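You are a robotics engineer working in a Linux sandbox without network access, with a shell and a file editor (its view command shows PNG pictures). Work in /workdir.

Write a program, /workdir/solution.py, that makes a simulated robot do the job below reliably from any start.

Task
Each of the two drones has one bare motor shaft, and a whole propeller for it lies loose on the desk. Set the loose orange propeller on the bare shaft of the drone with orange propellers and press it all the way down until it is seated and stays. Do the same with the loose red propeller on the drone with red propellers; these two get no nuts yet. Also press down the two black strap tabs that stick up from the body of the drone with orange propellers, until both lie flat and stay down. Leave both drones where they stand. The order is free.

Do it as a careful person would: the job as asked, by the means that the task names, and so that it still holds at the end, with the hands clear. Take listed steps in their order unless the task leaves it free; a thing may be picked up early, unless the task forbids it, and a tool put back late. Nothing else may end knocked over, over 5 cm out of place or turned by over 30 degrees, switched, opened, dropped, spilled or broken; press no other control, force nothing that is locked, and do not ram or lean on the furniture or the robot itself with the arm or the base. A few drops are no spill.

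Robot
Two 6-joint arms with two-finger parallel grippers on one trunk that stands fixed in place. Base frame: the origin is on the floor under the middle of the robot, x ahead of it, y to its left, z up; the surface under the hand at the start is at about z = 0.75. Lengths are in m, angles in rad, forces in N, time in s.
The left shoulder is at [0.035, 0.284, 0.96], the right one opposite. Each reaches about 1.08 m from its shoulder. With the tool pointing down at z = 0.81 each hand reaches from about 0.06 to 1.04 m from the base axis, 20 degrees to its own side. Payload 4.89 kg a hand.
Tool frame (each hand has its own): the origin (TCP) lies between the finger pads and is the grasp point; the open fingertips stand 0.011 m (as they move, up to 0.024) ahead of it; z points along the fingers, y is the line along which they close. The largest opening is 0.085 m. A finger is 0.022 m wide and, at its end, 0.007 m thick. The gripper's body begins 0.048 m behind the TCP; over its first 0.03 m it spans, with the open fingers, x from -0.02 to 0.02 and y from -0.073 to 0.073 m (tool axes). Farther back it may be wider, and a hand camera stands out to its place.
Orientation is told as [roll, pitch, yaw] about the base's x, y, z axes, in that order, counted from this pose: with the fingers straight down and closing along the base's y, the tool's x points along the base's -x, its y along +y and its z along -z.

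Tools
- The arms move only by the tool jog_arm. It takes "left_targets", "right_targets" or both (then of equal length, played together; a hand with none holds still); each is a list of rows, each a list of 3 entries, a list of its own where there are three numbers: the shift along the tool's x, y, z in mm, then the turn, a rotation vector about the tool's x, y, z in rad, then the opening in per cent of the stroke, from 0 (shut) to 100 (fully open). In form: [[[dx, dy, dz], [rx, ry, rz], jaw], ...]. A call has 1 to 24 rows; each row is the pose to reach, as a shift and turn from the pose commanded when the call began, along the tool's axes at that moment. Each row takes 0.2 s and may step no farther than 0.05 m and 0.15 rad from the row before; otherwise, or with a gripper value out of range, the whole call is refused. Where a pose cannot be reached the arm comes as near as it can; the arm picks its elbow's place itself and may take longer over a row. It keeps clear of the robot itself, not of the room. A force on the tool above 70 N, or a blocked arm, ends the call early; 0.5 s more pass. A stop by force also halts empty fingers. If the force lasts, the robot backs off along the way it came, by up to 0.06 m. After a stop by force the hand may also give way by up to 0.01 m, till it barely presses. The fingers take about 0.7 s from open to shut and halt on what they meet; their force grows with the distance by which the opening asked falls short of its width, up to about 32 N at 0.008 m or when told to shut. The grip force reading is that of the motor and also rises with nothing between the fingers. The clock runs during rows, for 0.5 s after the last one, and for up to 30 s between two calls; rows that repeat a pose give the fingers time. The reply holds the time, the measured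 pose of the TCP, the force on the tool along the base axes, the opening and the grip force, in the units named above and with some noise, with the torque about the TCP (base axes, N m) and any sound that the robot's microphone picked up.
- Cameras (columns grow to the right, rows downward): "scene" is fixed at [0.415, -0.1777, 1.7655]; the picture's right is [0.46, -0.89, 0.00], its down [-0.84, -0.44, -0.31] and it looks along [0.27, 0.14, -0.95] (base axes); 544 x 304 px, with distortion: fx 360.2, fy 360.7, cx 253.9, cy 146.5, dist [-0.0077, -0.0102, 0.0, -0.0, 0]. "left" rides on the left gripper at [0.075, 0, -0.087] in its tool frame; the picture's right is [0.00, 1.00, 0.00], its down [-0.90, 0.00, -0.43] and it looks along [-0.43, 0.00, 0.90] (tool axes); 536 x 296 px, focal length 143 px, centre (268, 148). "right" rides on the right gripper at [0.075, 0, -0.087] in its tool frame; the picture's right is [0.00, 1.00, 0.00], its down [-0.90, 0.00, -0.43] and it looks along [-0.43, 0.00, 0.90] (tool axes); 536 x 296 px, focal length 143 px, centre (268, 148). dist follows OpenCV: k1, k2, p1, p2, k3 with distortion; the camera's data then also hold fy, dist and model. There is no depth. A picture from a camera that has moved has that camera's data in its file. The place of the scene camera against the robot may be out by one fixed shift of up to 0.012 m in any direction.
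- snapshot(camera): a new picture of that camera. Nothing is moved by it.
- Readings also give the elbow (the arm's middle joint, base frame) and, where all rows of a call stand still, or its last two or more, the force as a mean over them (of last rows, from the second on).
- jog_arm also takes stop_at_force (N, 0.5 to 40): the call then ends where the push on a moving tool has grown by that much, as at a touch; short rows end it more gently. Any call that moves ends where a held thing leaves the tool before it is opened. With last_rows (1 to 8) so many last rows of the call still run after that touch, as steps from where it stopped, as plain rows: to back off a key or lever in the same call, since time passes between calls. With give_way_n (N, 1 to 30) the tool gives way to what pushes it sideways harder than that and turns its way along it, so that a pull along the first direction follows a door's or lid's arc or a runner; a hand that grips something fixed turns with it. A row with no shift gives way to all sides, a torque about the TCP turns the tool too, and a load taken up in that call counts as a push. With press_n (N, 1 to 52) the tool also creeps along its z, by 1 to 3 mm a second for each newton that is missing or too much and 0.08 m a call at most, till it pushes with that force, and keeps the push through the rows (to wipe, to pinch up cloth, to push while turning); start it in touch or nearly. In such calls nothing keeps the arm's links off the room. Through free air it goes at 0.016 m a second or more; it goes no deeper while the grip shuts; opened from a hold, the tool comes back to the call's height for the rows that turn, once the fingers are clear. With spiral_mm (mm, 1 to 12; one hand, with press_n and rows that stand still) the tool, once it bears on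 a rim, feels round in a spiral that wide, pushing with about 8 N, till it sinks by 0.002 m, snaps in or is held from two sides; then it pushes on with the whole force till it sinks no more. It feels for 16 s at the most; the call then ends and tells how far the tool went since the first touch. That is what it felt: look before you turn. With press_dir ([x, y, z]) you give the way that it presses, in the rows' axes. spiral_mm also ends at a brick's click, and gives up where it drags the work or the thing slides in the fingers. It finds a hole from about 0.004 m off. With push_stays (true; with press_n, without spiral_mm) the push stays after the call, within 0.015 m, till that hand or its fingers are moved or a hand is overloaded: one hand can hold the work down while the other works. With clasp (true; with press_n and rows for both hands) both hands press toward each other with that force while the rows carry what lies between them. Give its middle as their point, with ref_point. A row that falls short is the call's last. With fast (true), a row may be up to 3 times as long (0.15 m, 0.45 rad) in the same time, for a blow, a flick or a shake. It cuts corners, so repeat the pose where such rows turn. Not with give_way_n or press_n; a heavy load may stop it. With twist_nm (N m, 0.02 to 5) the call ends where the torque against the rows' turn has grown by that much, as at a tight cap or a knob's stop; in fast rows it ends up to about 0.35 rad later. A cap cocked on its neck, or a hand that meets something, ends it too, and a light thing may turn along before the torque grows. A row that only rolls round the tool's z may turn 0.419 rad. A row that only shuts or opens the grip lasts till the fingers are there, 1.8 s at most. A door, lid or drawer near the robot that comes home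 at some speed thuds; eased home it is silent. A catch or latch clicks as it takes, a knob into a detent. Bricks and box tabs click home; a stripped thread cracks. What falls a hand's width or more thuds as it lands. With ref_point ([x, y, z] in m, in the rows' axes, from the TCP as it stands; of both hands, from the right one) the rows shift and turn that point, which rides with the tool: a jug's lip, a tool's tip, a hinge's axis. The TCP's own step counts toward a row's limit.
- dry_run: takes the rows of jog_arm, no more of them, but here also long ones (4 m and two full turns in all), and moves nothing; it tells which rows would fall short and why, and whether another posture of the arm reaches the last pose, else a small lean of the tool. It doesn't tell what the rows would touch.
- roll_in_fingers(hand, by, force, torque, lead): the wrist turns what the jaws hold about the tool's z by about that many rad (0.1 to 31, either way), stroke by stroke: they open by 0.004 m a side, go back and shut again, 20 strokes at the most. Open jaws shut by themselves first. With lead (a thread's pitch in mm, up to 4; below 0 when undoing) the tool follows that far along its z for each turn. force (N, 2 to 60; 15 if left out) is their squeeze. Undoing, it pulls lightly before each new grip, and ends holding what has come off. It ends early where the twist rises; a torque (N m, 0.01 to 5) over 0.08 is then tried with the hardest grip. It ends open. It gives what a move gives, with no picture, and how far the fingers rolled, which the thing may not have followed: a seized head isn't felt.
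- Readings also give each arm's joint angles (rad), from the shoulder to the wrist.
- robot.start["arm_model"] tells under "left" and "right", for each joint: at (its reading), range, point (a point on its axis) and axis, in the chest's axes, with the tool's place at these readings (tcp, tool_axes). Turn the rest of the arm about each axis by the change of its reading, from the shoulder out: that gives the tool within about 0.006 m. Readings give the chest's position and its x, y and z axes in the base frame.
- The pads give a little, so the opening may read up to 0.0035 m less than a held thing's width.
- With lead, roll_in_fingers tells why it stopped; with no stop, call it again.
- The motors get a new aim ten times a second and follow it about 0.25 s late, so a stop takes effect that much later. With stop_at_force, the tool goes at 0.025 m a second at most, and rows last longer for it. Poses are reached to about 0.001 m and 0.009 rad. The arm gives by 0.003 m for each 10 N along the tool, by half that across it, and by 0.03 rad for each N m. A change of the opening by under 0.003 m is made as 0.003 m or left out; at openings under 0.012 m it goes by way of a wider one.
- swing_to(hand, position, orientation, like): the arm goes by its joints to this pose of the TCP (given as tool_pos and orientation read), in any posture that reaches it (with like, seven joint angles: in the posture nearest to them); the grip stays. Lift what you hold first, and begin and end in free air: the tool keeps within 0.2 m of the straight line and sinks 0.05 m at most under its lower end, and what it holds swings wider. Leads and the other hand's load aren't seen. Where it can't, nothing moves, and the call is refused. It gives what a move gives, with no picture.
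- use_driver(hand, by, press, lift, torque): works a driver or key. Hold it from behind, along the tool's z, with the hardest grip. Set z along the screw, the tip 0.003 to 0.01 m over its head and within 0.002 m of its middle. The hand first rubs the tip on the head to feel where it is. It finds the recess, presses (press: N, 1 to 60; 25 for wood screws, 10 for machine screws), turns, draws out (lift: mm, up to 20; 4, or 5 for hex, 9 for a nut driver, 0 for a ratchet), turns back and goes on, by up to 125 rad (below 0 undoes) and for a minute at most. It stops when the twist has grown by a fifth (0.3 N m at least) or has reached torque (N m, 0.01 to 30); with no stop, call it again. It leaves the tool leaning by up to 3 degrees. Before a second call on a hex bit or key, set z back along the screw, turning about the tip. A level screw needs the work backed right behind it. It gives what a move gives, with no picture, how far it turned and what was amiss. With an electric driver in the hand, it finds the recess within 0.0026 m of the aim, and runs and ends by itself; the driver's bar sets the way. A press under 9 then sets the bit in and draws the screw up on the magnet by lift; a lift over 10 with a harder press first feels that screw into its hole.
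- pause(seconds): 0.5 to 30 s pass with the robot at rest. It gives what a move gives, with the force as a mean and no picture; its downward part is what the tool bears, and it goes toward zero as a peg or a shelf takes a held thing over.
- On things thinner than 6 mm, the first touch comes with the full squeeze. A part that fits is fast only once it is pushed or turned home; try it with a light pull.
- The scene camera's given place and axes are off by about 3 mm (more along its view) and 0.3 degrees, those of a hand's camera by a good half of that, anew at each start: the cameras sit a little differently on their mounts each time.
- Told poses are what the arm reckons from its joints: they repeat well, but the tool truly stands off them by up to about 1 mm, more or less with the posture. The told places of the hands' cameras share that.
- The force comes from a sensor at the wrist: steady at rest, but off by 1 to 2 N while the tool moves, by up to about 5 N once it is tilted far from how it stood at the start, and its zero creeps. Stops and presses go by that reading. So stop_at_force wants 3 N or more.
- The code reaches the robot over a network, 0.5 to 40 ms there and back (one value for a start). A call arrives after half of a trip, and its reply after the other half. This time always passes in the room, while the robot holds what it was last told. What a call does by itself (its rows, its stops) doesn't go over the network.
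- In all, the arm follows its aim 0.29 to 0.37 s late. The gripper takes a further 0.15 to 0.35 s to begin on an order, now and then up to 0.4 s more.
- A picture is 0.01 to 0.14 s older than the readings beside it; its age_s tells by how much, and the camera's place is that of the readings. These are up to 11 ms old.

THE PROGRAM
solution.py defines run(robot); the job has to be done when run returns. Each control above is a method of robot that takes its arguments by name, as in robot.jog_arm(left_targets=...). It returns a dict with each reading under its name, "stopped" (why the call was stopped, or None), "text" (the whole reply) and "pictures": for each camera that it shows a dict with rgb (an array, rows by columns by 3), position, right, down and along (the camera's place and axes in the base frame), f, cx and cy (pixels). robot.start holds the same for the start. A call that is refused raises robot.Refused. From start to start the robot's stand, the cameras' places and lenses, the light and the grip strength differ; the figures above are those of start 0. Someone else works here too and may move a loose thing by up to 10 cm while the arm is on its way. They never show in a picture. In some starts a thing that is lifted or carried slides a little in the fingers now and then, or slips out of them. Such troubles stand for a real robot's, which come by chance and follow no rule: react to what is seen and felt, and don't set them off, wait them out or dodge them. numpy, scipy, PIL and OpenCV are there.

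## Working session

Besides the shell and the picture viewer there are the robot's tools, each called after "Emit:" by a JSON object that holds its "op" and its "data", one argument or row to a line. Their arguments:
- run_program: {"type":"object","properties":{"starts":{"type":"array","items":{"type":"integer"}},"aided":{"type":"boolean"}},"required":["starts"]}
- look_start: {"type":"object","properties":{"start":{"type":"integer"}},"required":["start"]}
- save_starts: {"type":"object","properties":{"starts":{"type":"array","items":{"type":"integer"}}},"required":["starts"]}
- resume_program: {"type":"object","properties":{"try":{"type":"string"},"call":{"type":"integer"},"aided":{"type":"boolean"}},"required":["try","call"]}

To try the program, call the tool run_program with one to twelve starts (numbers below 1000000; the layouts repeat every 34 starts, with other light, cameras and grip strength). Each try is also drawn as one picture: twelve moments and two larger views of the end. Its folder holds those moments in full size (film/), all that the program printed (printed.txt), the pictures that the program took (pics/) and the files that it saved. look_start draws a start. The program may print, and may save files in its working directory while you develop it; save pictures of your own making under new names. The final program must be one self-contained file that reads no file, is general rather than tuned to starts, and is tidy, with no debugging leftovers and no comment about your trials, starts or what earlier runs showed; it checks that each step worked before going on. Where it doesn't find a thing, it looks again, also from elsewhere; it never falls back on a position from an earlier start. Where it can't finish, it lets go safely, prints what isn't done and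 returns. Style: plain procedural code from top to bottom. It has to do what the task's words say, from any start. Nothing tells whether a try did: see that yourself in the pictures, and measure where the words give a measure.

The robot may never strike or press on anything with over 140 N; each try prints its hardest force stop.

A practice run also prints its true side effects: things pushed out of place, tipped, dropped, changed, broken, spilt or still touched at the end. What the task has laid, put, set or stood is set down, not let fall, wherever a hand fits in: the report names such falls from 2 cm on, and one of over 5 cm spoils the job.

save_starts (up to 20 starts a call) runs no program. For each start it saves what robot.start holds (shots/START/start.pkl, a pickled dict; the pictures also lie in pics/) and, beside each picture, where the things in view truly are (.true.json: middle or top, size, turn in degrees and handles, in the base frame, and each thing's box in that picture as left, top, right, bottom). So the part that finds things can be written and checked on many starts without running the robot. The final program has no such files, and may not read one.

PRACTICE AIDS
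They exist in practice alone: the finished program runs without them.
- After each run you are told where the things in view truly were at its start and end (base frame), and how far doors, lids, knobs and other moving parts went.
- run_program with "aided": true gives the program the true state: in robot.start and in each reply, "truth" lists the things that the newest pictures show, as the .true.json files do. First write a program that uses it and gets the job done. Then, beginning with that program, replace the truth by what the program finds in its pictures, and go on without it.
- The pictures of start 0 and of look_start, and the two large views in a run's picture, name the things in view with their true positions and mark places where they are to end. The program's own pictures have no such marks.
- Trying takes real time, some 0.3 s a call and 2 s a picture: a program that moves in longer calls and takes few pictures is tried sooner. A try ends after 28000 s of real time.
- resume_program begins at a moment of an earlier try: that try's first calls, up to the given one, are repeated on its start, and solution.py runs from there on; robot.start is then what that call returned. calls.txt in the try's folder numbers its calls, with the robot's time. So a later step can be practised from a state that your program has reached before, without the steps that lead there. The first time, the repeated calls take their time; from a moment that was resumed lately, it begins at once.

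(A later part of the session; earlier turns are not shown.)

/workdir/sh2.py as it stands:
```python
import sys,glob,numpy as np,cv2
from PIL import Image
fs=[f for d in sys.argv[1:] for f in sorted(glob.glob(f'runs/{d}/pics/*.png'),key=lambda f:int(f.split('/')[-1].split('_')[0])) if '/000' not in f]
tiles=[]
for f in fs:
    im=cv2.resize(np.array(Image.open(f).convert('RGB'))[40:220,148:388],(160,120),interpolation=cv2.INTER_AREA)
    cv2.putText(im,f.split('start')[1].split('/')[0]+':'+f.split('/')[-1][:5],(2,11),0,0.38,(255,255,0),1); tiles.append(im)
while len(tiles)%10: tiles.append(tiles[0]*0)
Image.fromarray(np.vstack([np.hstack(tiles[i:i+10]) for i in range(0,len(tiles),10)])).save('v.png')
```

View /workdir/s123.png

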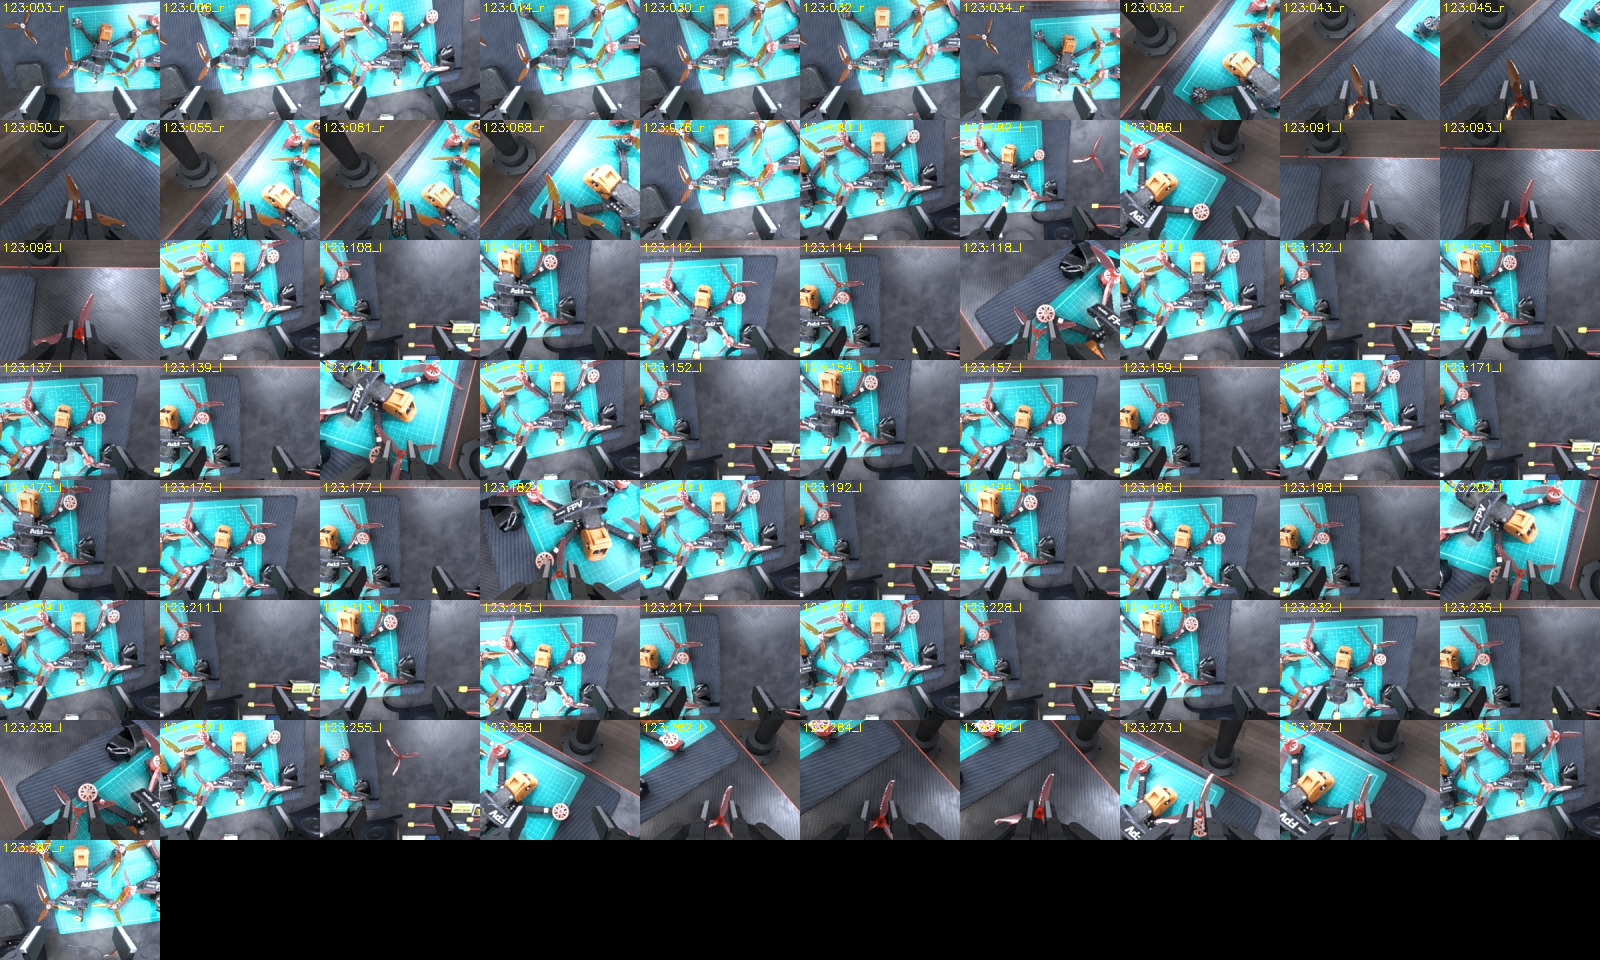

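View /workdir/s122.png

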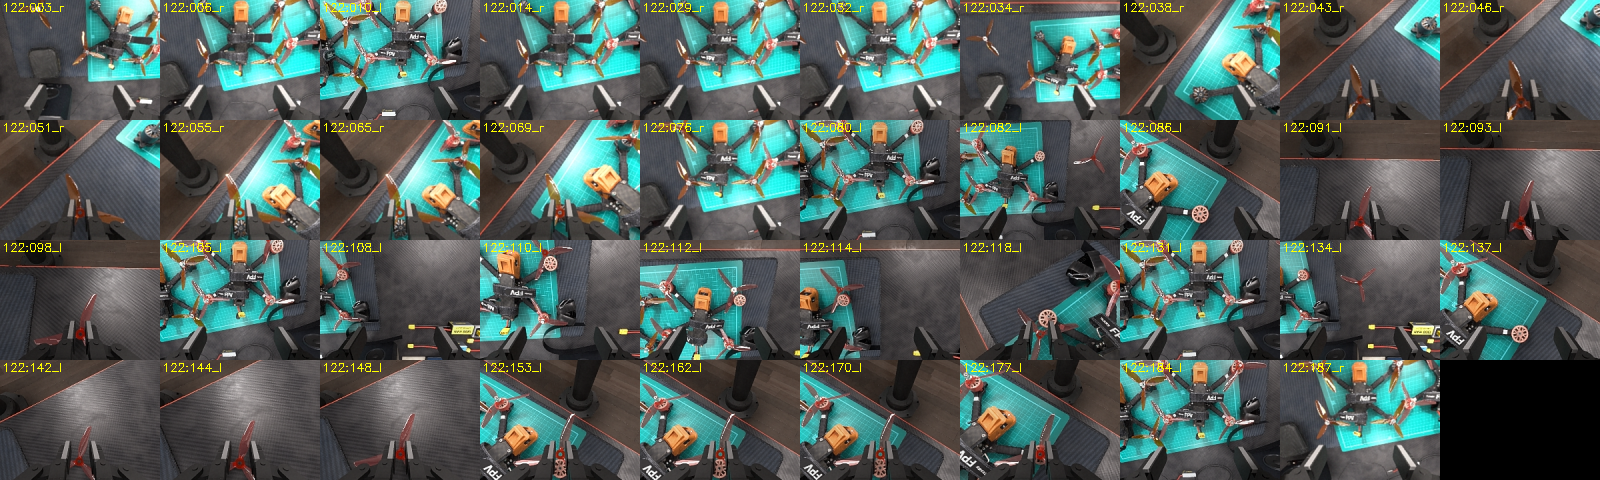

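View /workdir/s132.png

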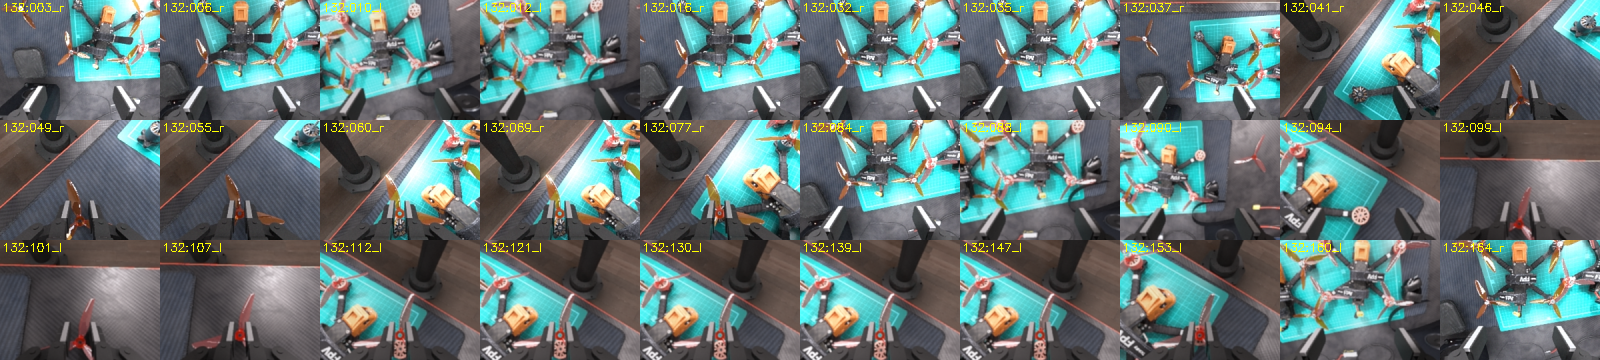

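```bash
cd /workdir && sed -n 1,460p solution.py
```

```text
"""Fits the loose orange and red propellers to their drones and presses the orange drone's strap tabs flat."""
from types import SimpleNamespace

import cv2
import numpy as np
from scipy import ndimage
from scipy.spatial.transform import Rotation

UP = np.array([0.0, 0.0, 1.0])
DESK = 0.75

# The hand, in its tool frame.
TOOL_DOWN = np.diag([-1.0, 1.0, -1.0])
CAMERA = np.array([0.075, 0.0, -0.087])
WRIST = np.array([0.0, 0.0, -0.242])
FINGERTIP = 0.024
CORNER = np.array([-0.011, 0.0, FINGERTIP])  # The lowest edge of the fingertips while the hand leans.
LEAN = 0.68  # At this pitch the camera looks straight down between the fingers at a held hub.
PEER = 0.805  # At this pitch it looks straight down past the hub.
FREE_ROWS = 160  # Picture rows from here on show the fingers.

# The left arm, in the base frame.
ARM_FOOT = np.array([0.06, 0.42, 0.96])
WRIST_REACH = 0.885
YAW_RANGE = (-3.08, 2.78)

# A propeller.
HUB_HALF_HEIGHT = 0.004
BLADE_LENGTH = 0.065
BLADES = np.array([(reach * np.cos(angle), reach * np.sin(angle), 0.0)  # Seven points along each blade.
                   for angle in np.radians([0, 120, 240]) for reach in np.linspace(0.018, 0.054, 7)])
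LOOSE_HEIGHT = DESK + 0.006
HELD_WIDTH = (0.0127, 0.0145)
STEEP = 0.65  # From this tilt on, a pinch on a blade would turn it over.
TWIST = {'orange': -0.26, 'red': 0.26}  # The blades' slant lets the fingers farthest over the hub at this turn.

# A drone, in its own frame: u toward the tail, v to the left of that.
MOTORS = np.array([[-0.067, -0.091], [-0.067, 0.091], [0.067, -0.091], [0.067, 0.091]])
FRAME = np.array([(*(share * motor), 0.015) for motor in MOTORS for share in (0.4, 0.6, 0.8, 1.0)]
                 + [(u, 0.0, 0.04) for u in (-0.04, 0.0, 0.04, 0.08)])  # Circles (u, v, radius) that cover it.
MOUNT_AHEAD = 0.049
ARM_TOP = DESK + 0.017
MOUNTED_HEIGHT = DESK + 0.038
SHAFT_TIP = DESK + 0.0475
STRAP_TOP = DESK + 0.07
TABS = {'nose': (0.006, 0.018), 'tail': (0.051, -0.028)}

TRAVEL_HEIGHT = DESK + 0.15
ATTEMPTS = 16
PROBES = 8
LANDINGS = 3
LOOKOUTS = [(0.78, -0.2), (0.78, 0.2), (0.78, -0.45), (0.78, 0.45), (0.62, -0.25), (0.62, 0.25), (0.78, 0.0)]


# ---------------------------------------------------------------- geometry

def heading(angle):
    angle = np.asarray(angle, float)
    return np.stack([np.cos(angle), np.sin(angle), np.zeros_like(angle)], -1)


def wrapped(angle, period=2 * np.pi):
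    return (angle + period / 2) % period - period / 2


def at_height(place, height):
    return np.array([place[0], place[1], height])


def apart(a, b):
    return np.linalg.norm(np.asarray(a)[..., :2] - np.asarray(b)[..., :2], axis=-1)


def placed(poses, model):
    """Where the points (u, v, z) of a model lie when it stands at the poses (x, y, angle)."""
    x, y, angle = np.moveaxis(np.asarray(poses, float)[..., None, :], -1, 0)
    u, v, z = np.asarray(model, float).T
    cos, sin = np.cos(angle), np.sin(angle)
    return np.stack([x + cos * u - sin * v, y + sin * u + cos * v, z + 0 * x], -1)


def level_grid(middle, half_x, half_y, step):
    x, y = (np.arange(-round(half / step), round(half / step) + 1) * step for half in (half_x, half_y))
    return np.asarray(middle, float) + np.stack([*np.meshgrid(x, y, indexing='ij'), np.zeros((len(x), len(y)))], -1)


def tilt_of(pose):
    return np.linalg.norm(pose[3:5])


def motor_places(pose, height):
    return placed(pose, np.c_[MOTORS, np.full(4, height)])


def tool_axes(orientation):
    return Rotation.from_euler('xyz', orientation).as_matrix() @ TOOL_DOWN


# ---------------------------------------------------------------- seeing

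def channels(picture):
    return np.moveaxis(picture['rgb'], 2, 0).astype(np.float32)


def subdued(picture):
    """The colour channels on a scale that keeps glints from outweighing the shade."""
    return 40 * np.log(channels(picture) + 15)


def pixels(picture, points):
    rays = np.asarray(points, float) - picture['position']
    scale = picture['f'] / np.maximum(rays @ picture['along'], 1e-6)
    return (picture['cy'] - 0.5 + scale * (rays @ picture['down']),
            picture['cx'] - 0.5 + scale * (rays @ picture['right']))


def sample(picture, image, points, order=1):
    return ndimage.map_coordinates(image, pixels(picture, points), order=order, mode='nearest', prefilter=False)


def in_view(picture, points):
    row, column = pixels(picture, points)
    return (row >= 0) & (row < FREE_ROWS) & (column >= 0) & (column < picture['rgb'].shape[1] - 1)


def best_poses(score, tries, steps, spacing, count):
    """The best few poses (x, y, angle) among the tries that lie well apart, each refined and with its score."""
    if len(tries) == 0:
        return []
    values = np.concatenate([score(part) for part in np.array_split(tries, len(tries) // 5000 + 1)])
    around = np.stack(np.meshgrid(*[np.arange(-2, 3)] * 3), -1).reshape(-1, 3) * steps
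    found = []
    while len(tries) and len(found) < count:
        pose = tries[np.argmax(values)]
        others = apart(tries, pose) > spacing
        tries, values = tries[others], values[others]
        for scale in (1, 1, 0.5, 0.25, 0.125):
            pose = pose + scale * around[np.argmax(score(pose + scale * around))]
        found.append((pose, score(pose[None])[0]))
    return sorted(found, key=lambda entry: -entry[1])


def best_place(score, guess, reach):
    """The place level with the guess and within reach of it that scores best, with its score."""
    step = 0.0006
    while step > 2e-5:
        tries = level_grid(guess, reach, reach, step).reshape(-1, 3)
        values = score(tries)
        guess, reach, step = tries[np.argmax(values)], step, step / 3
    return guess, values.max()


def drones_in(picture):
    """Poses where four dark arms and an orange camera mount show."""
    red, green, blue = channels(picture)
    orange, dark = np.clip(red - blue, 0, 80) / 80, -np.log(np.maximum(green, blue) + 20)
    along = np.concatenate([np.linspace(0.42, 0.72, 5)[:, None] * motor for motor in MOTORS])
    across = along[:, ::-1] * [1, -1] / np.linalg.norm(along, axis=1, keepdims=True)
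    arm_edges = [np.c_[np.r_[along + side * across, along - side * across], np.full(40, DESK + 0.012)]
                 for side in (0.0035, 0.0105)]
    rim = np.array([(-1, -0.5), (-1, 0.5), (1, -0.5), (1, 0.5), (-0.5, -1), (0.5, -1), (-0.5, 1), (0.5, 1)])
    mount_edges = [np.c_[rim * half - [MOUNT_AHEAD, 0], np.full(8, DESK + 0.05)]
                   for half in ((0.016, 0.012), (0.024, 0.020))]

    def score(poses):
        arms = np.subtract(*(sample(picture, dark, placed(poses, points)) for points in arm_edges))
        mount = np.subtract(*(sample(picture, orange, placed(poses, points)) for points in mount_edges))
        return 0.7 * np.tanh(arms / 0.6).mean(1) + 0.3 * mount.mean(1)

    grid = level_grid(at_height(picture['position'], DESK + 0.05), 0.3, 0.45, 0.004)
    mounts = grid[cv2.blur(sample(picture, orange, grid) * in_view(picture, grid), (6, 6)) > 0.35]
    angles = np.radians(np.arange(-180, 180, 5))
    tries = mounts[:, None] + MOUNT_AHEAD * heading(angles)
    tries[..., 2] = angles
    return best_poses(score, tries.reshape(-1, 3), (0.002, 0.002, 0.03), 0.12, 3)


def along_blades(picture, image, blades):
    """An image's values on the blades and to either side of them, for many placings of BLADES."""
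    lines = blades.reshape(len(blades), 3, -1, 3)
    across = np.cross(lines[:, :, -1:] - lines[:, :, :1], lines[:, :, 3:4] - picture['position'])
    across /= np.linalg.norm(across, axis=-1, keepdims=True)
    values = [sample(picture, image, lines + offset * across) for offset in (-0.0025, 0.0025, -0.012, 0.012)]
    return values[:2], values[2:]


def blade_scores(picture, blades, coldest=-255):
    """How much warmer than its surroundings each of the three blades looks, for many placings of BLADES."""
    red, green, blue = channels(picture)
    on, beside = along_blades(picture, np.maximum(red - 0.35 * (green + blue), coldest), blades)
    return np.tanh((np.mean(on, 0) - np.max(beside, 0)) / 27).mean(2)


def hub_scores(picture, hubs):
    """How much these places look like a hub, which is a small disc of deep red on both kinds of propeller."""
    red, green, _ = channels(picture)
    depth = np.maximum(red - green, 0) / (red + green + 40)
    return sample(picture, ndimage.gaussian_filter(depth, 2) - ndimage.gaussian_filter(depth, 7), hubs) / 0.3


def propellers_at(picture, hubs, height, count):
    """Poses of level propellers at or near these hub places."""
    def score(poses):
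        blades = blade_scores(picture, placed(poses, BLADES + height * UP))
        return (blades.mean(1) + blades.min(1)) / 2

    angles = np.radians(np.arange(0, 120, 8))
    tries = np.c_[np.repeat(hubs[:, :2], len(angles), 0), np.tile(angles, len(hubs))]
    return best_poses(score, tries, (0.0015, 0.0015, 0.05), 0.03, count)


def blade_colour(picture, blades):
    """Orange blades are yellower than their surroundings and red ones are not, whatever the camera's colour cast."""
    _, green, blue = channels(picture)
    on, beside = along_blades(picture, (green - blue) / (green + blue + 20), blades)
    return 'orange' if np.percentile(on, 75) - np.median(beside) > 0.1 else 'red'


def loose_propellers_in(picture, colour, other_motors):
    """Poses of propellers of this colour that are not on one of the other motors, the clearest first."""
    red, green, _ = channels(picture)
    camera = picture['position']
    behind = camera + (other_motors - camera) * (camera[2] - LOOSE_HEIGHT) / (camera[2] - MOUNTED_HEIGHT)
    grid = level_grid(at_height(camera, LOOSE_HEIGHT), 0.25, 0.45, 0.004)
    redness = cv2.blur(sample(picture, red - green, grid), (7, 7))
    likely = grid[(redness > cv2.blur(redness, (31, 31)) + 4) & in_view(picture, grid)]
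    likely = likely[apart(likely[:, None], behind).min(1) > 0.04]
    found = propellers_at(picture, likely, LOOSE_HEIGHT, 4)
    return [pose for pose, score in found if score > 0.45 and apart(pose, behind).min() > 0.04
            and blade_colour(picture, placed([pose], BLADES + LOOSE_HEIGHT * UP)) == colour]


def tilted(poses, model):
    """Where the points of a model lie at the poses (x, y, z, tilt about x, tilt about y, angle)."""
    turns = Rotation.from_rotvec(poses[:, 3:] * [1, 1, 0]) * Rotation.from_rotvec(poses[:, 3:] * [0, 0, 1])
    return poses[:, None, :3] + np.einsum('nij,kj->nki', turns.as_matrix(), model)


def tilted_propeller_in(pictures, place, reach, other_motors):
    """The pose in space within reach of a place that fits several pictures of a propeller best, with its score."""
    grid = np.stack([level_grid(at_height(place, height), reach, reach, 0.002)
                     for height in np.arange(LOOSE_HEIGHT, STRAP_TOP + 0.01, 0.003)])
    likeness = np.median([hub_scores(picture, grid) for picture in pictures], 0)  # A glint may hide it in one.
    peaks = likeness == ndimage.maximum_filter(likeness, (1, 7, 7))
    peaks &= apart(grid[..., None, :], other_motors).min(-1) > 0.04
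    hubs = grid[peaks][np.argsort(-likeness[peaks])[:60]]
    dice = np.random.default_rng(0)
    poses = np.c_[np.repeat(hubs, 700, 0), dice.uniform(-1.05, 1.05, (700 * len(hubs), 3))]
    for scale in np.geomspace(1, 0.1, 8):
        blades = tilted(poses, BLADES)
        # Nothing counts as colder than black here, or a drone's arm on the green mat would pass for a blade.
        scores = np.mean([0.4 * hub_scores(picture, poses[:, :3]) + 0.6 * blade_scores(picture, blades, 12).mean(1)
                          for picture in pictures], 0)
        best = poses[np.argsort(-scores)[:200]]
        changes = dice.normal(size=(20 * len(best), 6)) * [0.0015, 0.0015, 0.003, 0.15, 0.15, 0.1]
        poses = np.r_[best, np.repeat(best, 20, 0) + scale * changes]
    return best[0], scores.max()


def ring_centre(picture, images, guess, radius, reach):
    """The centre about which the images are most nearly the same all round, and how nearly (0 to 1)."""
    radii = np.linspace(0.1, 1, 12)
    rings = radii[:, None, None] * radius * heading(np.arange(32) * np.pi / 16)
    weights = np.sqrt(radii) / np.sqrt(radii).sum()

    def score(centres):
        between = within = 0
        for image in images:
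            values = sample(picture, image, centres[:, None, None] + rings, 3)
            means = values.mean(2)
            between = between + (means - (means @ weights)[:, None]) ** 2 @ weights
            within = within + values.var(2) @ weights
        return between / (between + within + 4.0)

    return best_place(score, guess, reach)


def dark_spot(picture, image, guess, reach, inner, outer):
    """The place where a small circle is darkest against an evenly bright wider one, and by how much."""
    circle = heading(np.arange(16) * np.pi / 8)

    def score(centres):
        middle, rim = (sample(picture, image, centres[:, None] + radius * circle, 3) for radius in (inner, outer))
        return rim.mean(1) - 0.5 * rim.std(1) - middle.mean(1)

    return best_place(score, guess, reach)


def tip_in(picture, guess):
    """The tip of a shaft seen from above, or None."""
    tip, score = ring_centre(picture, subdued(picture), guess, 0.0035, 0.0025)
    return tip if score > 0.3 else None


def motor_in(picture, guess):
    """The middle of a bare motor seen from above, or None."""
    motor, roundness = ring_centre(picture, subdued(picture), guess, 0.018, 0.007)
    return motor if roundness > 0.2 else None


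def hole_in(picture, guess, reach):
    """The hole of a propeller's hub seen from above, or None."""
    red, green, _ = channels(picture)
    spot, contrast = dark_spot(picture, np.log((red + 15) / (green + 15)), guess, reach, 0.0012, 0.0042)
    hole, score = ring_centre(picture, [red - green], spot, 0.0048, 0.0006)
    return hole if contrast > 0.05 and score > 0.65 else None


def raised_tabs(picture, pose):
    """The tabs whose white print does not face up, as it does when they lie flat."""
    grey = channels(picture).min(0)
    raised = []
    for name, (u, v) in TABS.items():
        patches = [level_grid([u, middle, STRAP_TOP], 0.005, half, 0.001).reshape(-1, 3)
                   for middle, half in ((0.85 * v, 0.012), (v - np.sign(v) * 0.03, 0.005))]
        label, strap = (sample(picture, grey, placed(pose, patch)) for patch in patches)
        if np.percentile(label, 75) < np.median(strap) + 50:
            raised.append(name)
    return raised


# ---------------------------------------------------------------- moving

def reading(arm, name):
    return np.array(arm.state[f'{arm.side}_{name}'])


def tool_pose(arm):
    return reading(arm, 'tool_pos'), tool_axes(reading(arm, 'orientation'))


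def jog(arm, shifts, turns=None, **options):
    """Plays rows given in the tool's axes and tells why they stopped early, if they did."""
    turns = np.zeros((len(shifts), 3)) if turns is None else turns
    rows = [[(1000 * np.asarray(shift, float)).tolist(), np.asarray(turn).tolist(), arm.opening]
            for shift, turn in zip(shifts, turns)]
    arm.state = arm.robot.jog_arm(**{f'{arm.side}_targets': rows}, **options)
    arm.parked = False
    return arm.state['stopped']


def move_to(arm, position, yaw, pitch=0.0, roll=0.0, step=0.04, **options):
    """Moves the tool on a straight line to a pose in the base frame and tells why it did not get there, if so."""
    for _ in range(4):
        here, axes = tool_pose(arm)
        start = np.r_[here, reading(arm, 'orientation')]
        change = np.r_[position, roll, pitch, yaw] - start
        count = int(np.ceil(max(np.linalg.norm(change[:3]) / step, np.linalg.norm(change[3:]) / 0.115, 1)))
        poses = [start + change * min(row / count, 1) for row in range(1, min(count + 1, 24) + 1)]
        turns = [Rotation.from_matrix(axes.T @ tool_axes(pose[3:])).as_rotvec() for pose in poses]
        if jog(arm, [axes.T @ (pose[:3] - here) for pose in poses], turns, **options):
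            return arm.state['stopped']
        if count < 24:
            break
    return 'fell short' if np.linalg.norm(reading(arm, 'tool_pos') - position) > 0.006 else None


def shift(arm, change, step=0.02, **options):
    """Shifts the tool by a vector of the base frame, in rows no longer than step."""
    count = max(1, int(np.ceil(np.linalg.norm(change) / step)))
    rows = np.minimum(np.arange(1, count + 2) / count, 1)[:, None] * change
    return jog(arm, rows @ tool_pose(arm)[1], **options)


def set_fingers(arm, opening):
    arm.opening = float(opening)
    jog(arm, np.zeros((5, 3)))


def rise_to(arm, height):
    missing = height - reading(arm, 'tool_pos')[2]
    return shift(arm, missing * UP, 0.015) if missing > 0.002 else None


def cross_to(arm, position, yaw, pitch):
    """Moves through free air; a turn that would leave the arm's reach on the way is made nearer to the trunk."""
    stopped = move_to(arm, position, yaw, pitch)
    if stopped == 'fell short' and np.linalg.norm(reading(arm, 'orientation') - [0.0, pitch, yaw]) > 0.1:
        nearer = reading(arm, 'tool_pos') - [0.1, 0.0, 0.0]
        stopped = move_to(arm, nearer, yaw, pitch) or move_to(arm, position, yaw, pitch)
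    return stopped


def travel_to(arm, position, yaw, pitch=0.0, **options):
    """Goes to a pose by a way that stays high until the tool is over it; the options hold for the way down."""
    rise_to(arm, TRAVEL_HEIGHT)
    stopped = cross_to(arm, at_height(position, max(position[2], TRAVEL_HEIGHT)), yaw, pitch)
    return move_to(arm, position, yaw, pitch, **options) if position[2] < TRAVEL_HEIGHT else stopped


def overreach(position, yaw, pitch):
    """The level vector by which a pose of the tool lies beyond the reach of the arm on its side."""
    foot = ARM_FOOT * [1, np.copysign(1, position[1]), 1]
    wrist = at_height(position + tool_axes([0, pitch, yaw]) @ WRIST - foot, 0.0)
    return wrist * max(0.0, 1 - WRIST_REACH / np.linalg.norm(wrist))


def strain(place, yaw):
    """How awkward it is for the leaning hand to work at a place: its turn, and far more any lack of reach."""
    return abs(yaw) + 300 * np.linalg.norm(overreach(*leaning_at(at_height(place, DESK), yaw)))


def corner_of(arm):
    position, axes = tool_pose(arm)
    return position + axes @ CORNER


def leaning_at(corner, yaw, lean=LEAN):
    """The tool's position, yaw and pitch that put the leaning fingers' corner at a place."""
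    return corner - tool_axes([0, lean, yaw]) @ CORNER, yaw, lean


def park(arm):
    if not arm.parked:
        rise_to(arm, TRAVEL_HEIGHT)
        arm.opening = 100.0
        move_to(arm, [0.58, 0.45 if arm.side == 'left' else -0.45, DESK + 0.28], 0.0)
        arm.parked = True


def arm_for(arms, place):
    """The arm on this place's side, with the other one out of its way."""
    side, other = ('left', 'right') if place[1] > 0 else ('right', 'left')
    park(arms[other])
    return arms[side]


def look(arm):
    return arm.robot.snapshot(camera=arm.side)['pictures'][arm.side]


def look_down(arm, place, camera_height, yaw=0.0, pitch=0.09):
    """A picture taken with the hand's camera straight above a place, or as near to that as the arm reaches."""
    position = at_height(place, camera_height) - tool_axes([0, pitch, yaw]) @ CAMERA
    arm.opening = 100.0
    travel_to(arm, position - overreach(position, yaw, pitch), yaw, pitch)
    return look(arm)


# ---------------------------------------------------------------- finding

def examine_drone(arm, pose):
    """What a view from above tells about the drone near this pose, or None if there is none."""
    for _ in range(3):
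        picture = look_down(arm, pose, DESK + 0.30, wrapped(pose[2], np.pi))
        near = [found for found, score in drones_in(picture) if score > 0.3 and apart(found, pose) < 0.13]
        if not near:
            return None
        aim, pose = pose, near[0]
        if apart(pose, aim) < 0.015:
            break
    seen = [propellers_at(picture, level_grid(motor, 0.006, 0.006, 0.002).reshape(-1, 3), MOUNTED_HEIGHT, 1)[0]
            for motor in motor_places(pose, MOUNTED_HEIGHT)]
    scores = np.array([score for _, score in seen])
    if np.sum(scores > 0.45) < 2:
        return None
    mounted = [propeller for propeller, score in seen if score > 0.45]
    colour = blade_colour(picture, placed(mounted, BLADES + MOUNTED_HEIGHT * UP))
    return SimpleNamespace(pose=pose, colour=colour, mounted=scores, raised=raised_tabs(picture, pose))
```

```bash
cd /workdir && sed -n 460,900p solution.py
```

```text
def find_drone(arms, colour, drones):
    """Looks for the drone with propellers of this colour, first where it was last seen, and notes it in drones."""
    if colour in drones:
        last = drones.pop(colour)
        drone = examine_drone(arm_for(arms, last.pose), last.pose)
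        if drone:
            drones[drone.colour] = drone
    for place in LOOKOUTS:
        if colour in drones:
            break
        for pose, score in drones_in(look_down(arm_for(arms, place), place, DESK + 0.35)):
            if score > 0.3 and colour not in drones and all(apart(pose, known.pose) > 0.1 for known in drones.values()):
                drone = examine_drone(arm_for(arms, pose), pose)
                if drone:
                    drones[drone.colour] = drone
    return drones.get(colour)


def site_of(drones, colour, bare):
    """A drone's bare motor and what stands round it."""
    pose = drones[colour].pose
    motor = motor_places(pose, SHAFT_TIP)[bare]
    motors = np.concatenate([motor_places(drone.pose, MOUNTED_HEIGHT) for drone in drones.values()])
    other_motors = motors[apart(motors, motor) > 0.01]
    circles = np.concatenate([*(placed(drone.pose, FRAME) for drone in drones.values()),
                              other_motors * [1, 1, 0] + BLADE_LENGTH * UP])
    outward = pose[2] + np.sign(MOTORS[bare, 1]) * np.pi / 2
    yaw = min(wrapped(outward + np.radians([-45, 0, 45])), key=lambda angle: strain(motor, angle))
    return SimpleNamespace(colour=colour, motor=motor, other_motors=other_motors, circles=circles,
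                           outward=outward, yaw=yaw)


def clearance(places, site):
    """How far places are, on the level, from the drones and the sweep of their mounted propellers."""
    return np.min(apart(np.asarray(places)[..., None, :], site.circles) - site.circles[:, 2], -1)


def is_open(place, site):
    """Whether a propeller with its hub at this place is clear of the drones, however it is turned."""
    return clearance(place, site) > BLADE_LENGTH + 0.005


def examine_propeller(arm, place, site):
    """The pose in space of the loose propeller if it is near this place, however it lies, or None."""
    pictures = [look_down(arm, place[:2] + np.array(aside), DESK + 0.26)
                for aside in ([0.02, 0], [-0.06, -0.07], [-0.06, 0.07])]
    pose, score = tilted_propeller_in(pictures, place, 0.08, site.other_motors)
    # Any single blade can pass for a steep propeller, so a poor fit of that kind counts only at the bare motor.
    if tilt_of(pose) > 0.7 and score < 0.53:
        if apart(place, site.motor) > 0.06:
            return None
        pose, score = tilted_propeller_in(pictures, site.motor, 0.02, site.other_motors)
    colours = [blade_colour(picture, tilted(pose[None], BLADES)) for picture in pictures]
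    return pose if score > 0.42 and colours.count(site.colour) >= 2 else None


def find_propeller(arms, site, near):
    """The pose in space of the loose propeller, or None."""
    suspects = [site.motor + 0.02 * heading(site.outward)]
    for place in [near, *sorted(LOOKOUTS, key=lambda lookout: apart(lookout, near))]:
        poses = loose_propellers_in(look_down(arm_for(arms, place), place, DESK + 0.33), site.colour, site.other_motors)
        for x, y, angle in poses:
            if is_open((x, y), site):
                return np.array([x, y, LOOSE_HEIGHT, 0.0, 0.0, angle])
        for suspect in poses[:1] + suspects:
            pose = examine_propeller(arm_for(arms, suspect), suspect, site)
            if pose is not None:
                return pose
        suspects = []
    return None


# ---------------------------------------------------------------- the strap tabs

def press_tab(arm, pose, name):
    """Folds a tab over with the shut fingers, coming from outside, and presses it onto its strap."""
    u, v = TABS[name]
    yaw = wrapped(pose[2], np.pi)
    outside, over, onto = placed(pose, [(u, np.sign(v) * 0.095, STRAP_TOP + 0.008), (u, v, STRAP_TOP + 0.008),
                                        (u, v, STRAP_TOP - 0.015)]) + FINGERTIP * UP
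    arm.opening = 0.0
    if not travel_to(arm, outside, yaw, stop_at_force=5):
        move_to(arm, over, yaw, step=0.008, stop_at_force=12)
        move_to(arm, onto, yaw, step=0.003, stop_at_force=6)
    rise_to(arm, TRAVEL_HEIGHT)


def press_tabs(arms, drones):
    """Presses the orange drone's tabs until a fresh look shows none of them raised."""
    for presses_left in (3, 2, 1, 0):
        drone = find_drone(arms, 'orange', drones)
        if not (drone and drone.raised and presses_left):
            return
        for name in drone.raised:
            press_tab(arm_for(arms, drone.pose), drone.pose, name)


# ---------------------------------------------------------------- the propellers

def holds_hub(arm):
    return HELD_WIDTH[0] < reading(arm, 'grip_width') < HELD_WIDTH[1]


def grasps(pose, site):
    """The ways to take a propeller's hub with one blade between the fingers: first those with room, then the nearest.

    The steeper side of the fingers' corner faces the other two blades, so the hand leans more over the one blade
    than over the gap across from it.
    """
    outline = [(ahead, side * half_width, 0.0) for side in (-1, -0.5, 0.5, 1)
               for ahead, half_width in ((-0.012, 0.015), (0.005, 0.024), (0.018, 0.027), (0.03, 0.03), (0.06, 0))]
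    mirror, middle = np.copysign(1, site.motor[1]), np.mean(YAW_RANGE)
    ways = []
    for sixth in range(6):
        wanted = middle + wrapped(mirror * (pose[5] + sixth * np.pi / 3 + TWIST[site.colour]) - middle)
        yaw = mirror * np.clip(wanted, *YAW_RANGE)
        room = clearance(placed([pose[0], pose[1], yaw], outline), site).min()
        trouble = strain(pose, yaw) + 300 * max(0.0, 0.02 - room) + 15 * abs(wanted - mirror * yaw)
        ways.append(SimpleNamespace(yaw=yaw, lean=LEAN if sixth % 2 else np.pi / 2 - LEAN, room=room, trouble=trouble))
    return sorted(ways, key=lambda way: way.trouble)


def hub_of(arm, grip):
    position, axes = tool_pose(arm)
    return position + axes @ grip


def held_hole(arm, picture, grip):
    """Where the hole of the held hub is now, or None if the hub has left its place in the fingers."""
    return hole_in(picture, hub_of(arm, grip), 0.003) if holds_hub(arm) else None


def squeeze(arm, *openings):
    """Narrows the fingers through these openings until they grip something."""
    for opening in openings:
        set_fingers(arm, opening)
        if reading(arm, 'grip_force') >= 10:
            break


def let_go(arm):
    set_fingers(arm, max(arm.opening, 24))
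    rise_to(arm, TRAVEL_HEIGHT)


def pinch_hub(arm, pose, yaw):
    """Shuts the leaning fingers' corner on a flat propeller's hub; gives the height of what it lies on, or None."""
    ahead = heading(yaw)
    arm.opening = 28.0
    if travel_to(arm, *leaning_at(pose[:3] - 0.013 * ahead + 0.024 * UP, yaw), stop_at_force=5):
        return None
    hub = hole_in(look(arm), pose[:3], 0.008)
    if hub is None:
        return None
    touched = move_to(arm, *leaning_at(at_height(hub - 0.013 * ahead, DESK - 0.008), yaw), step=0.003, stop_at_force=4)
    floor = corner_of(arm)[2]
    hub = hole_in(look(arm), at_height(hub, floor + HUB_HALF_HEIGHT), 0.004)
    if not touched or floor > DESK + 0.009 or hub is None:
        return None
    arm.opening = 20.0
    move_to(arm, *leaning_at(at_height(hub + 0.001 * ahead, floor + 0.002), yaw), step=0.002)
    squeeze(arm, 13, 9)
    return floor


def pick_up(arm, pose, yaw):
    """Lifts a propeller that lies flat by its hub; gives where its hole is in the tool's frame, or None."""
    floor = pinch_hub(arm, pose, yaw)
    if floor is not None and holds_hub(arm):
        position, axes = tool_pose(arm)
        expected = at_height(corner_of(arm) + 0.003 * heading(yaw), floor + HUB_HALF_HEIGHT)
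        shift(arm, 0.012 * UP, 0.006)
        hole = held_hole(arm, look(arm), axes.T @ (expected - position))
        if hole is not None:
            lifted, axes = tool_pose(arm)
            return axes.T @ (hole - lifted)
        move_to(arm, position, yaw, LEAN, step=0.005, stop_at_force=4)
    let_go(arm)
    return None


def carry(arm, position, yaw, pitch, drones):
    """Takes the held propeller to a pose, only as high up as the drones on the way ask for."""
    way = np.linspace(reading(arm, 'tool_pos'), position, 20)
    crosses = any(apart(way, drone.pose).min() < 0.095 for drone in drones.values())
    height = leaning_at((STRAP_TOP + 0.03 if crosses else SHAFT_TIP + 0.013) * UP, yaw)[0][2]
    return (rise_to(arm, height) or cross_to(arm, at_height(position, height), yaw, pitch)
            or move_to(arm, position, yaw, pitch))


def put_down(arm, place, yaw, lean, drones):
    """Sets the propeller down with its hub at a place, if the fingers still hold it."""
    if reading(arm, 'grip_force') > 5:
        position = leaning_at(at_height(place, DESK - 0.002), yaw, lean)[0]
        if not carry(arm, position + 0.025 * UP, yaw, lean, drones):
            move_to(arm, position, yaw, lean, step=0.005, stop_at_force=3)
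    let_go(arm)


def hub_depth(arm, grip):
    """How far the held hub's underside is below the tip of a shaft."""
    return SHAFT_TIP + HUB_HALF_HEIGHT - hub_of(arm, grip)[2]


def peering_at(shaft, yaw):
    """The tool's position, yaw and pitch from which the camera sees a shaft past the held hub."""
    return shaft + 0.15 * UP - tool_axes([0, PEER, yaw]) @ CAMERA, yaw, PEER


def hover_over(arm, tip, grip, yaw):
    """Brings the held hub just above a shaft's tip and tells why it did not get there, if so."""
    aim = tip + (0.002 + HUB_HALF_HEIGHT) * UP
    stopped = move_to(arm, aim + 0.001 * UP - tool_axes([0, LEAN, yaw]) @ grip, yaw, LEAN)
    for _ in range(LANDINGS):
        if stopped or apart(aim, hub_of(arm, grip)) < 0.0003:
            break
        # The arm ignores very small steps, so the correction rides on a hop.
        step = 0.6 * (aim - hub_of(arm, grip))
        stopped = jog(arm, np.array([step + 0.003 * UP, step]) @ tool_pose(arm)[1])
    return stopped


def thread_onto(arm, shaft, grip, yaw):
    """Lowers the held hub over the shaft that the hand peers at, and tells whether it went on."""
    for misses in range(PROBES):
        picture = look(arm)
        hole, tip = held_hole(arm, picture, grip), tip_in(picture, shaft)
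        if hole is None or tip is None:
            return False
        position, axes = tool_pose(arm)
        grip = axes.T @ (hole - position)
        # Each miss moves the aim farther along a spiral round the tip, in case the camera sits a little off.
        if hover_over(arm, tip + 0.00015 * (np.sqrt(misses) * heading(2.4 * misses) - heading(yaw)), grip, yaw):
            return False
        shift(arm, (hub_depth(arm, grip) - 0.011) * UP, 0.0012, stop_at_force=3)
        # A hub that misses rocks the drone, so it has to go deeper than that.
        if hub_depth(arm, grip) > 0.008:
            return held_hole(arm, look(arm), grip) is not None
        if shift(arm, (hub_depth(arm, grip) + 0.007) * UP, 0.004) or move_to(arm, *peering_at(shaft, yaw)):
            return False
    return False


def press_home(arm):
    """Presses straight down, harder if need be, and tells whether something was heard to snap home."""
    for force in (20, 30):
        if 'snap' not in arm.state['text']:
            jog(arm, np.zeros((4, 3)), press_n=force, press_dir=(-UP @ tool_pose(arm)[1]).tolist())
    return 'snap' in arm.state['text']


def press_with_fingertips(arm, hub, yaw):
    """Presses on a hub above a motor with a fingertip on either side; gives 'seated', 'threaded' or 'loose'."""
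    hole = hole_in(look_down(arm, hub, SHAFT_TIP + 0.15, yaw, LEAN), hub, 0.005)
    arm.opening = 10.0
    found = 'loose'
    if hole is not None and not travel_to(arm, at_height(hole, SHAFT_TIP + 0.015 + FINGERTIP), yaw):
        touched = move_to(arm, at_height(hole, MOUNTED_HEIGHT - 0.01 + FINGERTIP), yaw, step=0.003, stop_at_force=4)
        if touched and reading(arm, 'tool_pos')[2] - FINGERTIP < SHAFT_TIP:
            found = 'seated' if press_home(arm) else 'threaded'
    rise_to(arm, TRAVEL_HEIGHT)
    return found


def way_out(pose, place, site):
    """The level direction that takes a propeller clear of the drones soonest, and best toward a place."""
    ways = heading(np.radians(np.arange(0, 360, 10)))
    points = tilted(pose[None], np.r_[BLADES, np.zeros((3, 3))])  # The hub counts as three points.
    paths = points + np.linspace(0.005, 0.05, 10)[:, None, None, None] * ways[:, None]
    # A blade slides over a drone's arm, but not past its motor.
    crowding = np.maximum(0.015 - clearance(paths, site), 0) + 3 * np.maximum(0.025 - apart(paths, site.motor), 0)
    return ways[np.argmin((crowding ** 2).sum((0, 2)) + 0.02 * apart(paths[-1].mean(1), place))]


def leaning_with(pose, grasp, corner):
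    """Like leaning_at, but with a roll as well, for a hand that follows the propeller's tilt as far as it may."""
    most = grasp.lean if tilt_of(pose) > STEEP else 0.3
    tilt = Rotation.from_rotvec(np.r_[pose[3:5], 0.0] * most / max(tilt_of(pose), most))
    ahead = Rotation.from_euler('z', grasp.yaw)
    roll, pitch, turn = (ahead.inv() * tilt * ahead * Rotation.from_euler('y', grasp.lean)).as_euler('xyz')
    yaw = np.clip(grasp.yaw + turn, YAW_RANGE[0], -YAW_RANGE[0])
    return corner - tool_axes([roll, pitch, yaw]) @ CORNER, yaw, pitch, roll


def move_by_hub(arm, pose, grasp, place, site, drones):
    """Draws a propeller away from a drone, or lifts it off the drone's arm, and sets it down at a place."""
    steep = tilt_of(pose) > STEEP
    arm.opening = 28.0 if steep else 24.0
    if not travel_to(arm, *leaning_at(pose[:3] + 0.024 * UP, grasp.yaw, 0.0 if steep else LEAN), stop_at_force=4):
        hole = None if steep else hole_in(look(arm), pose[:3], 0.004)
        corner = (pose[:3] if hole is None else hole) + 0.0015 * heading(grasp.yaw) * (-1 if grasp.lean == LEAN else 1)
        move_to(arm, *leaning_with(pose, grasp, corner + 0.02 * UP))
        move_to(arm, *leaning_with(pose, grasp, at_height(corner, DESK - 0.005)), step=0.003, stop_at_force=3)
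        if corner_of(arm)[2] < max(pose[2], LOOSE_HEIGHT + 0.005) + 0.003:
            shift(arm, 0.0015 * UP)
            squeeze(arm, 13)
        on_arm = pose[2] > ARM_TOP and not steep
        draw = 0.03 * UP if on_arm else 0.04 * way_out(pose, place, site) + 0.012 * UP
        if reading(arm, 'grip_force') > 5 and not shift(arm, draw, 0.005, stop_at_force=3):
            put_down(arm, place, grasp.yaw, grasp.lean, drones)
            return
    let_go(arm)


def blade_holds(pose, site):
    """The ways to put the upright fingers to both sides of a propeller's blade, the roomiest and lowest first."""
    outline = [(u, v, 0.0) for u in (-0.011, 0.0, 0.011) for v in (-0.021, 0.021)]
    holds = []
    for point in tilted(pose[None], BLADES).reshape(3, -1, 3)[:, -2]:
        angle = np.arctan2(point[1] - pose[1], point[0] - pose[0])
        room = clearance(placed([*point[:2], angle], outline), site).min()
        merit = min(room, 0.015) + 0.012 * np.cos(angle - site.outward) - 0.3 * point[2] - 0.02 * (room < 0)
        holds.append(SimpleNamespace(point=point, yaw=wrapped(angle, np.pi), room=room, merit=merit))
    return sorted(holds, key=lambda hold: -hold.merit)


def move_by_blade(arm, pose, hold, place, site):
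    """Lifts a propeller that is caught on a drone by the edges of a blade and sets it down at a place."""
    arm.opening = 32.0
    if not travel_to(arm, hold.point + (0.025 + FINGERTIP) * UP, hold.yaw, stop_at_force=4):
        move_to(arm, hold.point + (FINGERTIP - 0.016) * UP, hold.yaw, step=0.003, stop_at_force=3)
        start = reading(arm, 'tool_pos')
        if start[2] - FINGERTIP < max(hold.point[2], LOOSE_HEIGHT) + 0.005:
            # Shutting any farther on a blade whose edges are not caught would roll the propeller against the drone.
            set_fingers(arm, 12)
        if reading(arm, 'grip_force') > 5 and reading(arm, 'grip_width') > 0.0115:
            # A propeller that is not on top of the motor is first drawn out from under the others' blades.
            drawn = start + 0.012 * UP + 0.02 * (pose[2] < MOUNTED_HEIGHT - 0.003) * way_out(pose, place, site)
            above = start + (place[:3] - pose[:3]) * [1, 1, 0] + (SHAFT_TIP + 0.01 - DESK) * UP
            for position in (drawn, at_height(drawn, above[2]), above, at_height(above, DESK + FINGERTIP)):
                if move_to(arm, position, hold.yaw, step=0.005, stop_at_force=3):
                    break
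        set_fingers(arm, 32)
    rise_to(arm, TRAVEL_HEIGHT)


def move_clear(arm, pose, place, site, drones, failures):
    """Moves a propeller from a drone to a free place: a low or steep one by its hub, any other by a blade.

    Every third try at a propeller that stays where it is goes the other way about it.
    """
    ways, steep = grasps(pose, site), tilt_of(pose) > STEEP
    if steep:
        uphill = np.arctan2(pose[3], -pose[4])
        choices = [max(ways, key=lambda grasp: np.cos(grasp.yaw - uphill))]
    else:
        least_room = min(-0.004, max(grasp.room for grasp in ways) - 0.003)
        choices = [grasp for grasp in ways if grasp.room > least_room]
    low = pose[2] < DESK + (0.028 if tilt_of(pose) < 0.4 else 0.022)
    if (steep or low) == (failures % 3 < 2):
        move_by_hub(arm, pose, choices[failures % len(choices)], place, site, drones)
    else:
        holds = blade_holds(pose, site)
        holds = holds[:1] + [hold for hold in holds[1:] if hold.room > 0]
        move_by_blade(arm, pose, holds[failures % len(holds)], place, site)


def fit_propeller(arms, colour, drones):
    """Tells whether the loose propeller of this colour was heard to snap home and is then seen on its motor."""
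    bare = pose = first_place = None
    failures, snapped = 0, False
    for _ in range(ATTEMPTS):
        drone = find_drone(arms, colour, drones)
        if not drone:
            return False
        if snapped and drone.mounted[bare] > 0.55:
            return True
        if first_place is None:
            bare = np.argmin(drone.mounted)
        site = site_of(drones, colour, bare)
        last_seen, pose = pose, find_propeller(arms, site, site.motor if first_place is None else first_place)
        if pose is None:
            continue
        if snapped and apart(pose, site.motor) < 0.012:
            return True
        snapped = False
        first_place = pose[:3] if first_place is None else first_place
        free_place = first_place if is_open(first_place, site) else site.motor + 0.16 * heading(site.outward)
        failures = failures + 1 if last_seen is not None and apart(pose, last_seen) < 0.015 else 0
        arm = arm_for(arms, (pose[:3] + site.motor) / 2)

        # A propeller that was left on its shaft only needs the press, and is never pulled at.
        if apart(pose, site.motor) < 0.005 and tilt_of(pose) < 0.4:
            found = press_with_fingertips(arm, at_height(site.motor, pose[2]), site.yaw)
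            snapped = found == 'seated'
            if snapped or failures < 2:
                continue
            if found == 'threaded':
                return False
        if not is_open(pose, site):
            move_clear(arm, pose, free_place, site, drones, failures)
            continue

        shaft = motor_in(look_down(arm, site.motor, SHAFT_TIP + 0.15, site.yaw, LEAN), site.motor)
        if shaft is None:
            continue
        yaws = [grasp.yaw for grasp in grasps(pose, site) if grasp.lean == LEAN]
        yaw = yaws[failures // 2 % len(yaws)]
        grip = pick_up(arm, pose, yaw)
        if grip is None:
            continue
        if carry(arm, *peering_at(shaft, site.yaw), drones) or not thread_onto(arm, shaft, grip, site.yaw):
            put_down(arm, free_place, yaw, LEAN, drones)
            continue
        snapped = press_home(arm)
        let_go(arm)
    return False


# ---------------------------------------------------------------- the job

def run(robot):
    arms = {side: SimpleNamespace(robot=robot, side=side, state=robot.start, opening=100.0, parked=False)
            for side in ('left', 'right')}
    drones, seated = {}, {'orange': False, 'red': False}
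    try:
        find_drone(arms, 'red', drones)
        press_tabs(arms, drones)
        for colour in seated:
            seated[colour] = fit_propeller(arms, colour, drones)
        press_tabs(arms, drones)
    except robot.Refused as refusal:
        print('A move was refused:', refusal)
        for arm in arms.values():
            if arm.opening < 20:
                shift(arm, (DESK - corner_of(arm)[2]) * UP, 0.015, stop_at_force=3)
            let_go(arm)
    for arm in arms.values():
        park(arm)

    missing = [f'the {colour} propeller is not seated' for colour in seated if not seated[colour]]
    raised = drones['orange'].raised if 'orange' in drones else TABS
    missing += [f'the {name} tab is not seen lying flat' for name in raised]
    print('Not done: ' + ', '.join(missing) if missing else 'Both propellers are seated and both tabs lie flat.')
```

```bash
cd /workdir && python sh2.py 114_start121 114_start124 114_start125 114_start126 114_start127 && cp v.png sA.png && python sh2.py 114_start128 114_start129 114_start130 114_start131 && cp v.png sB.png
```

```text
(no output)
```

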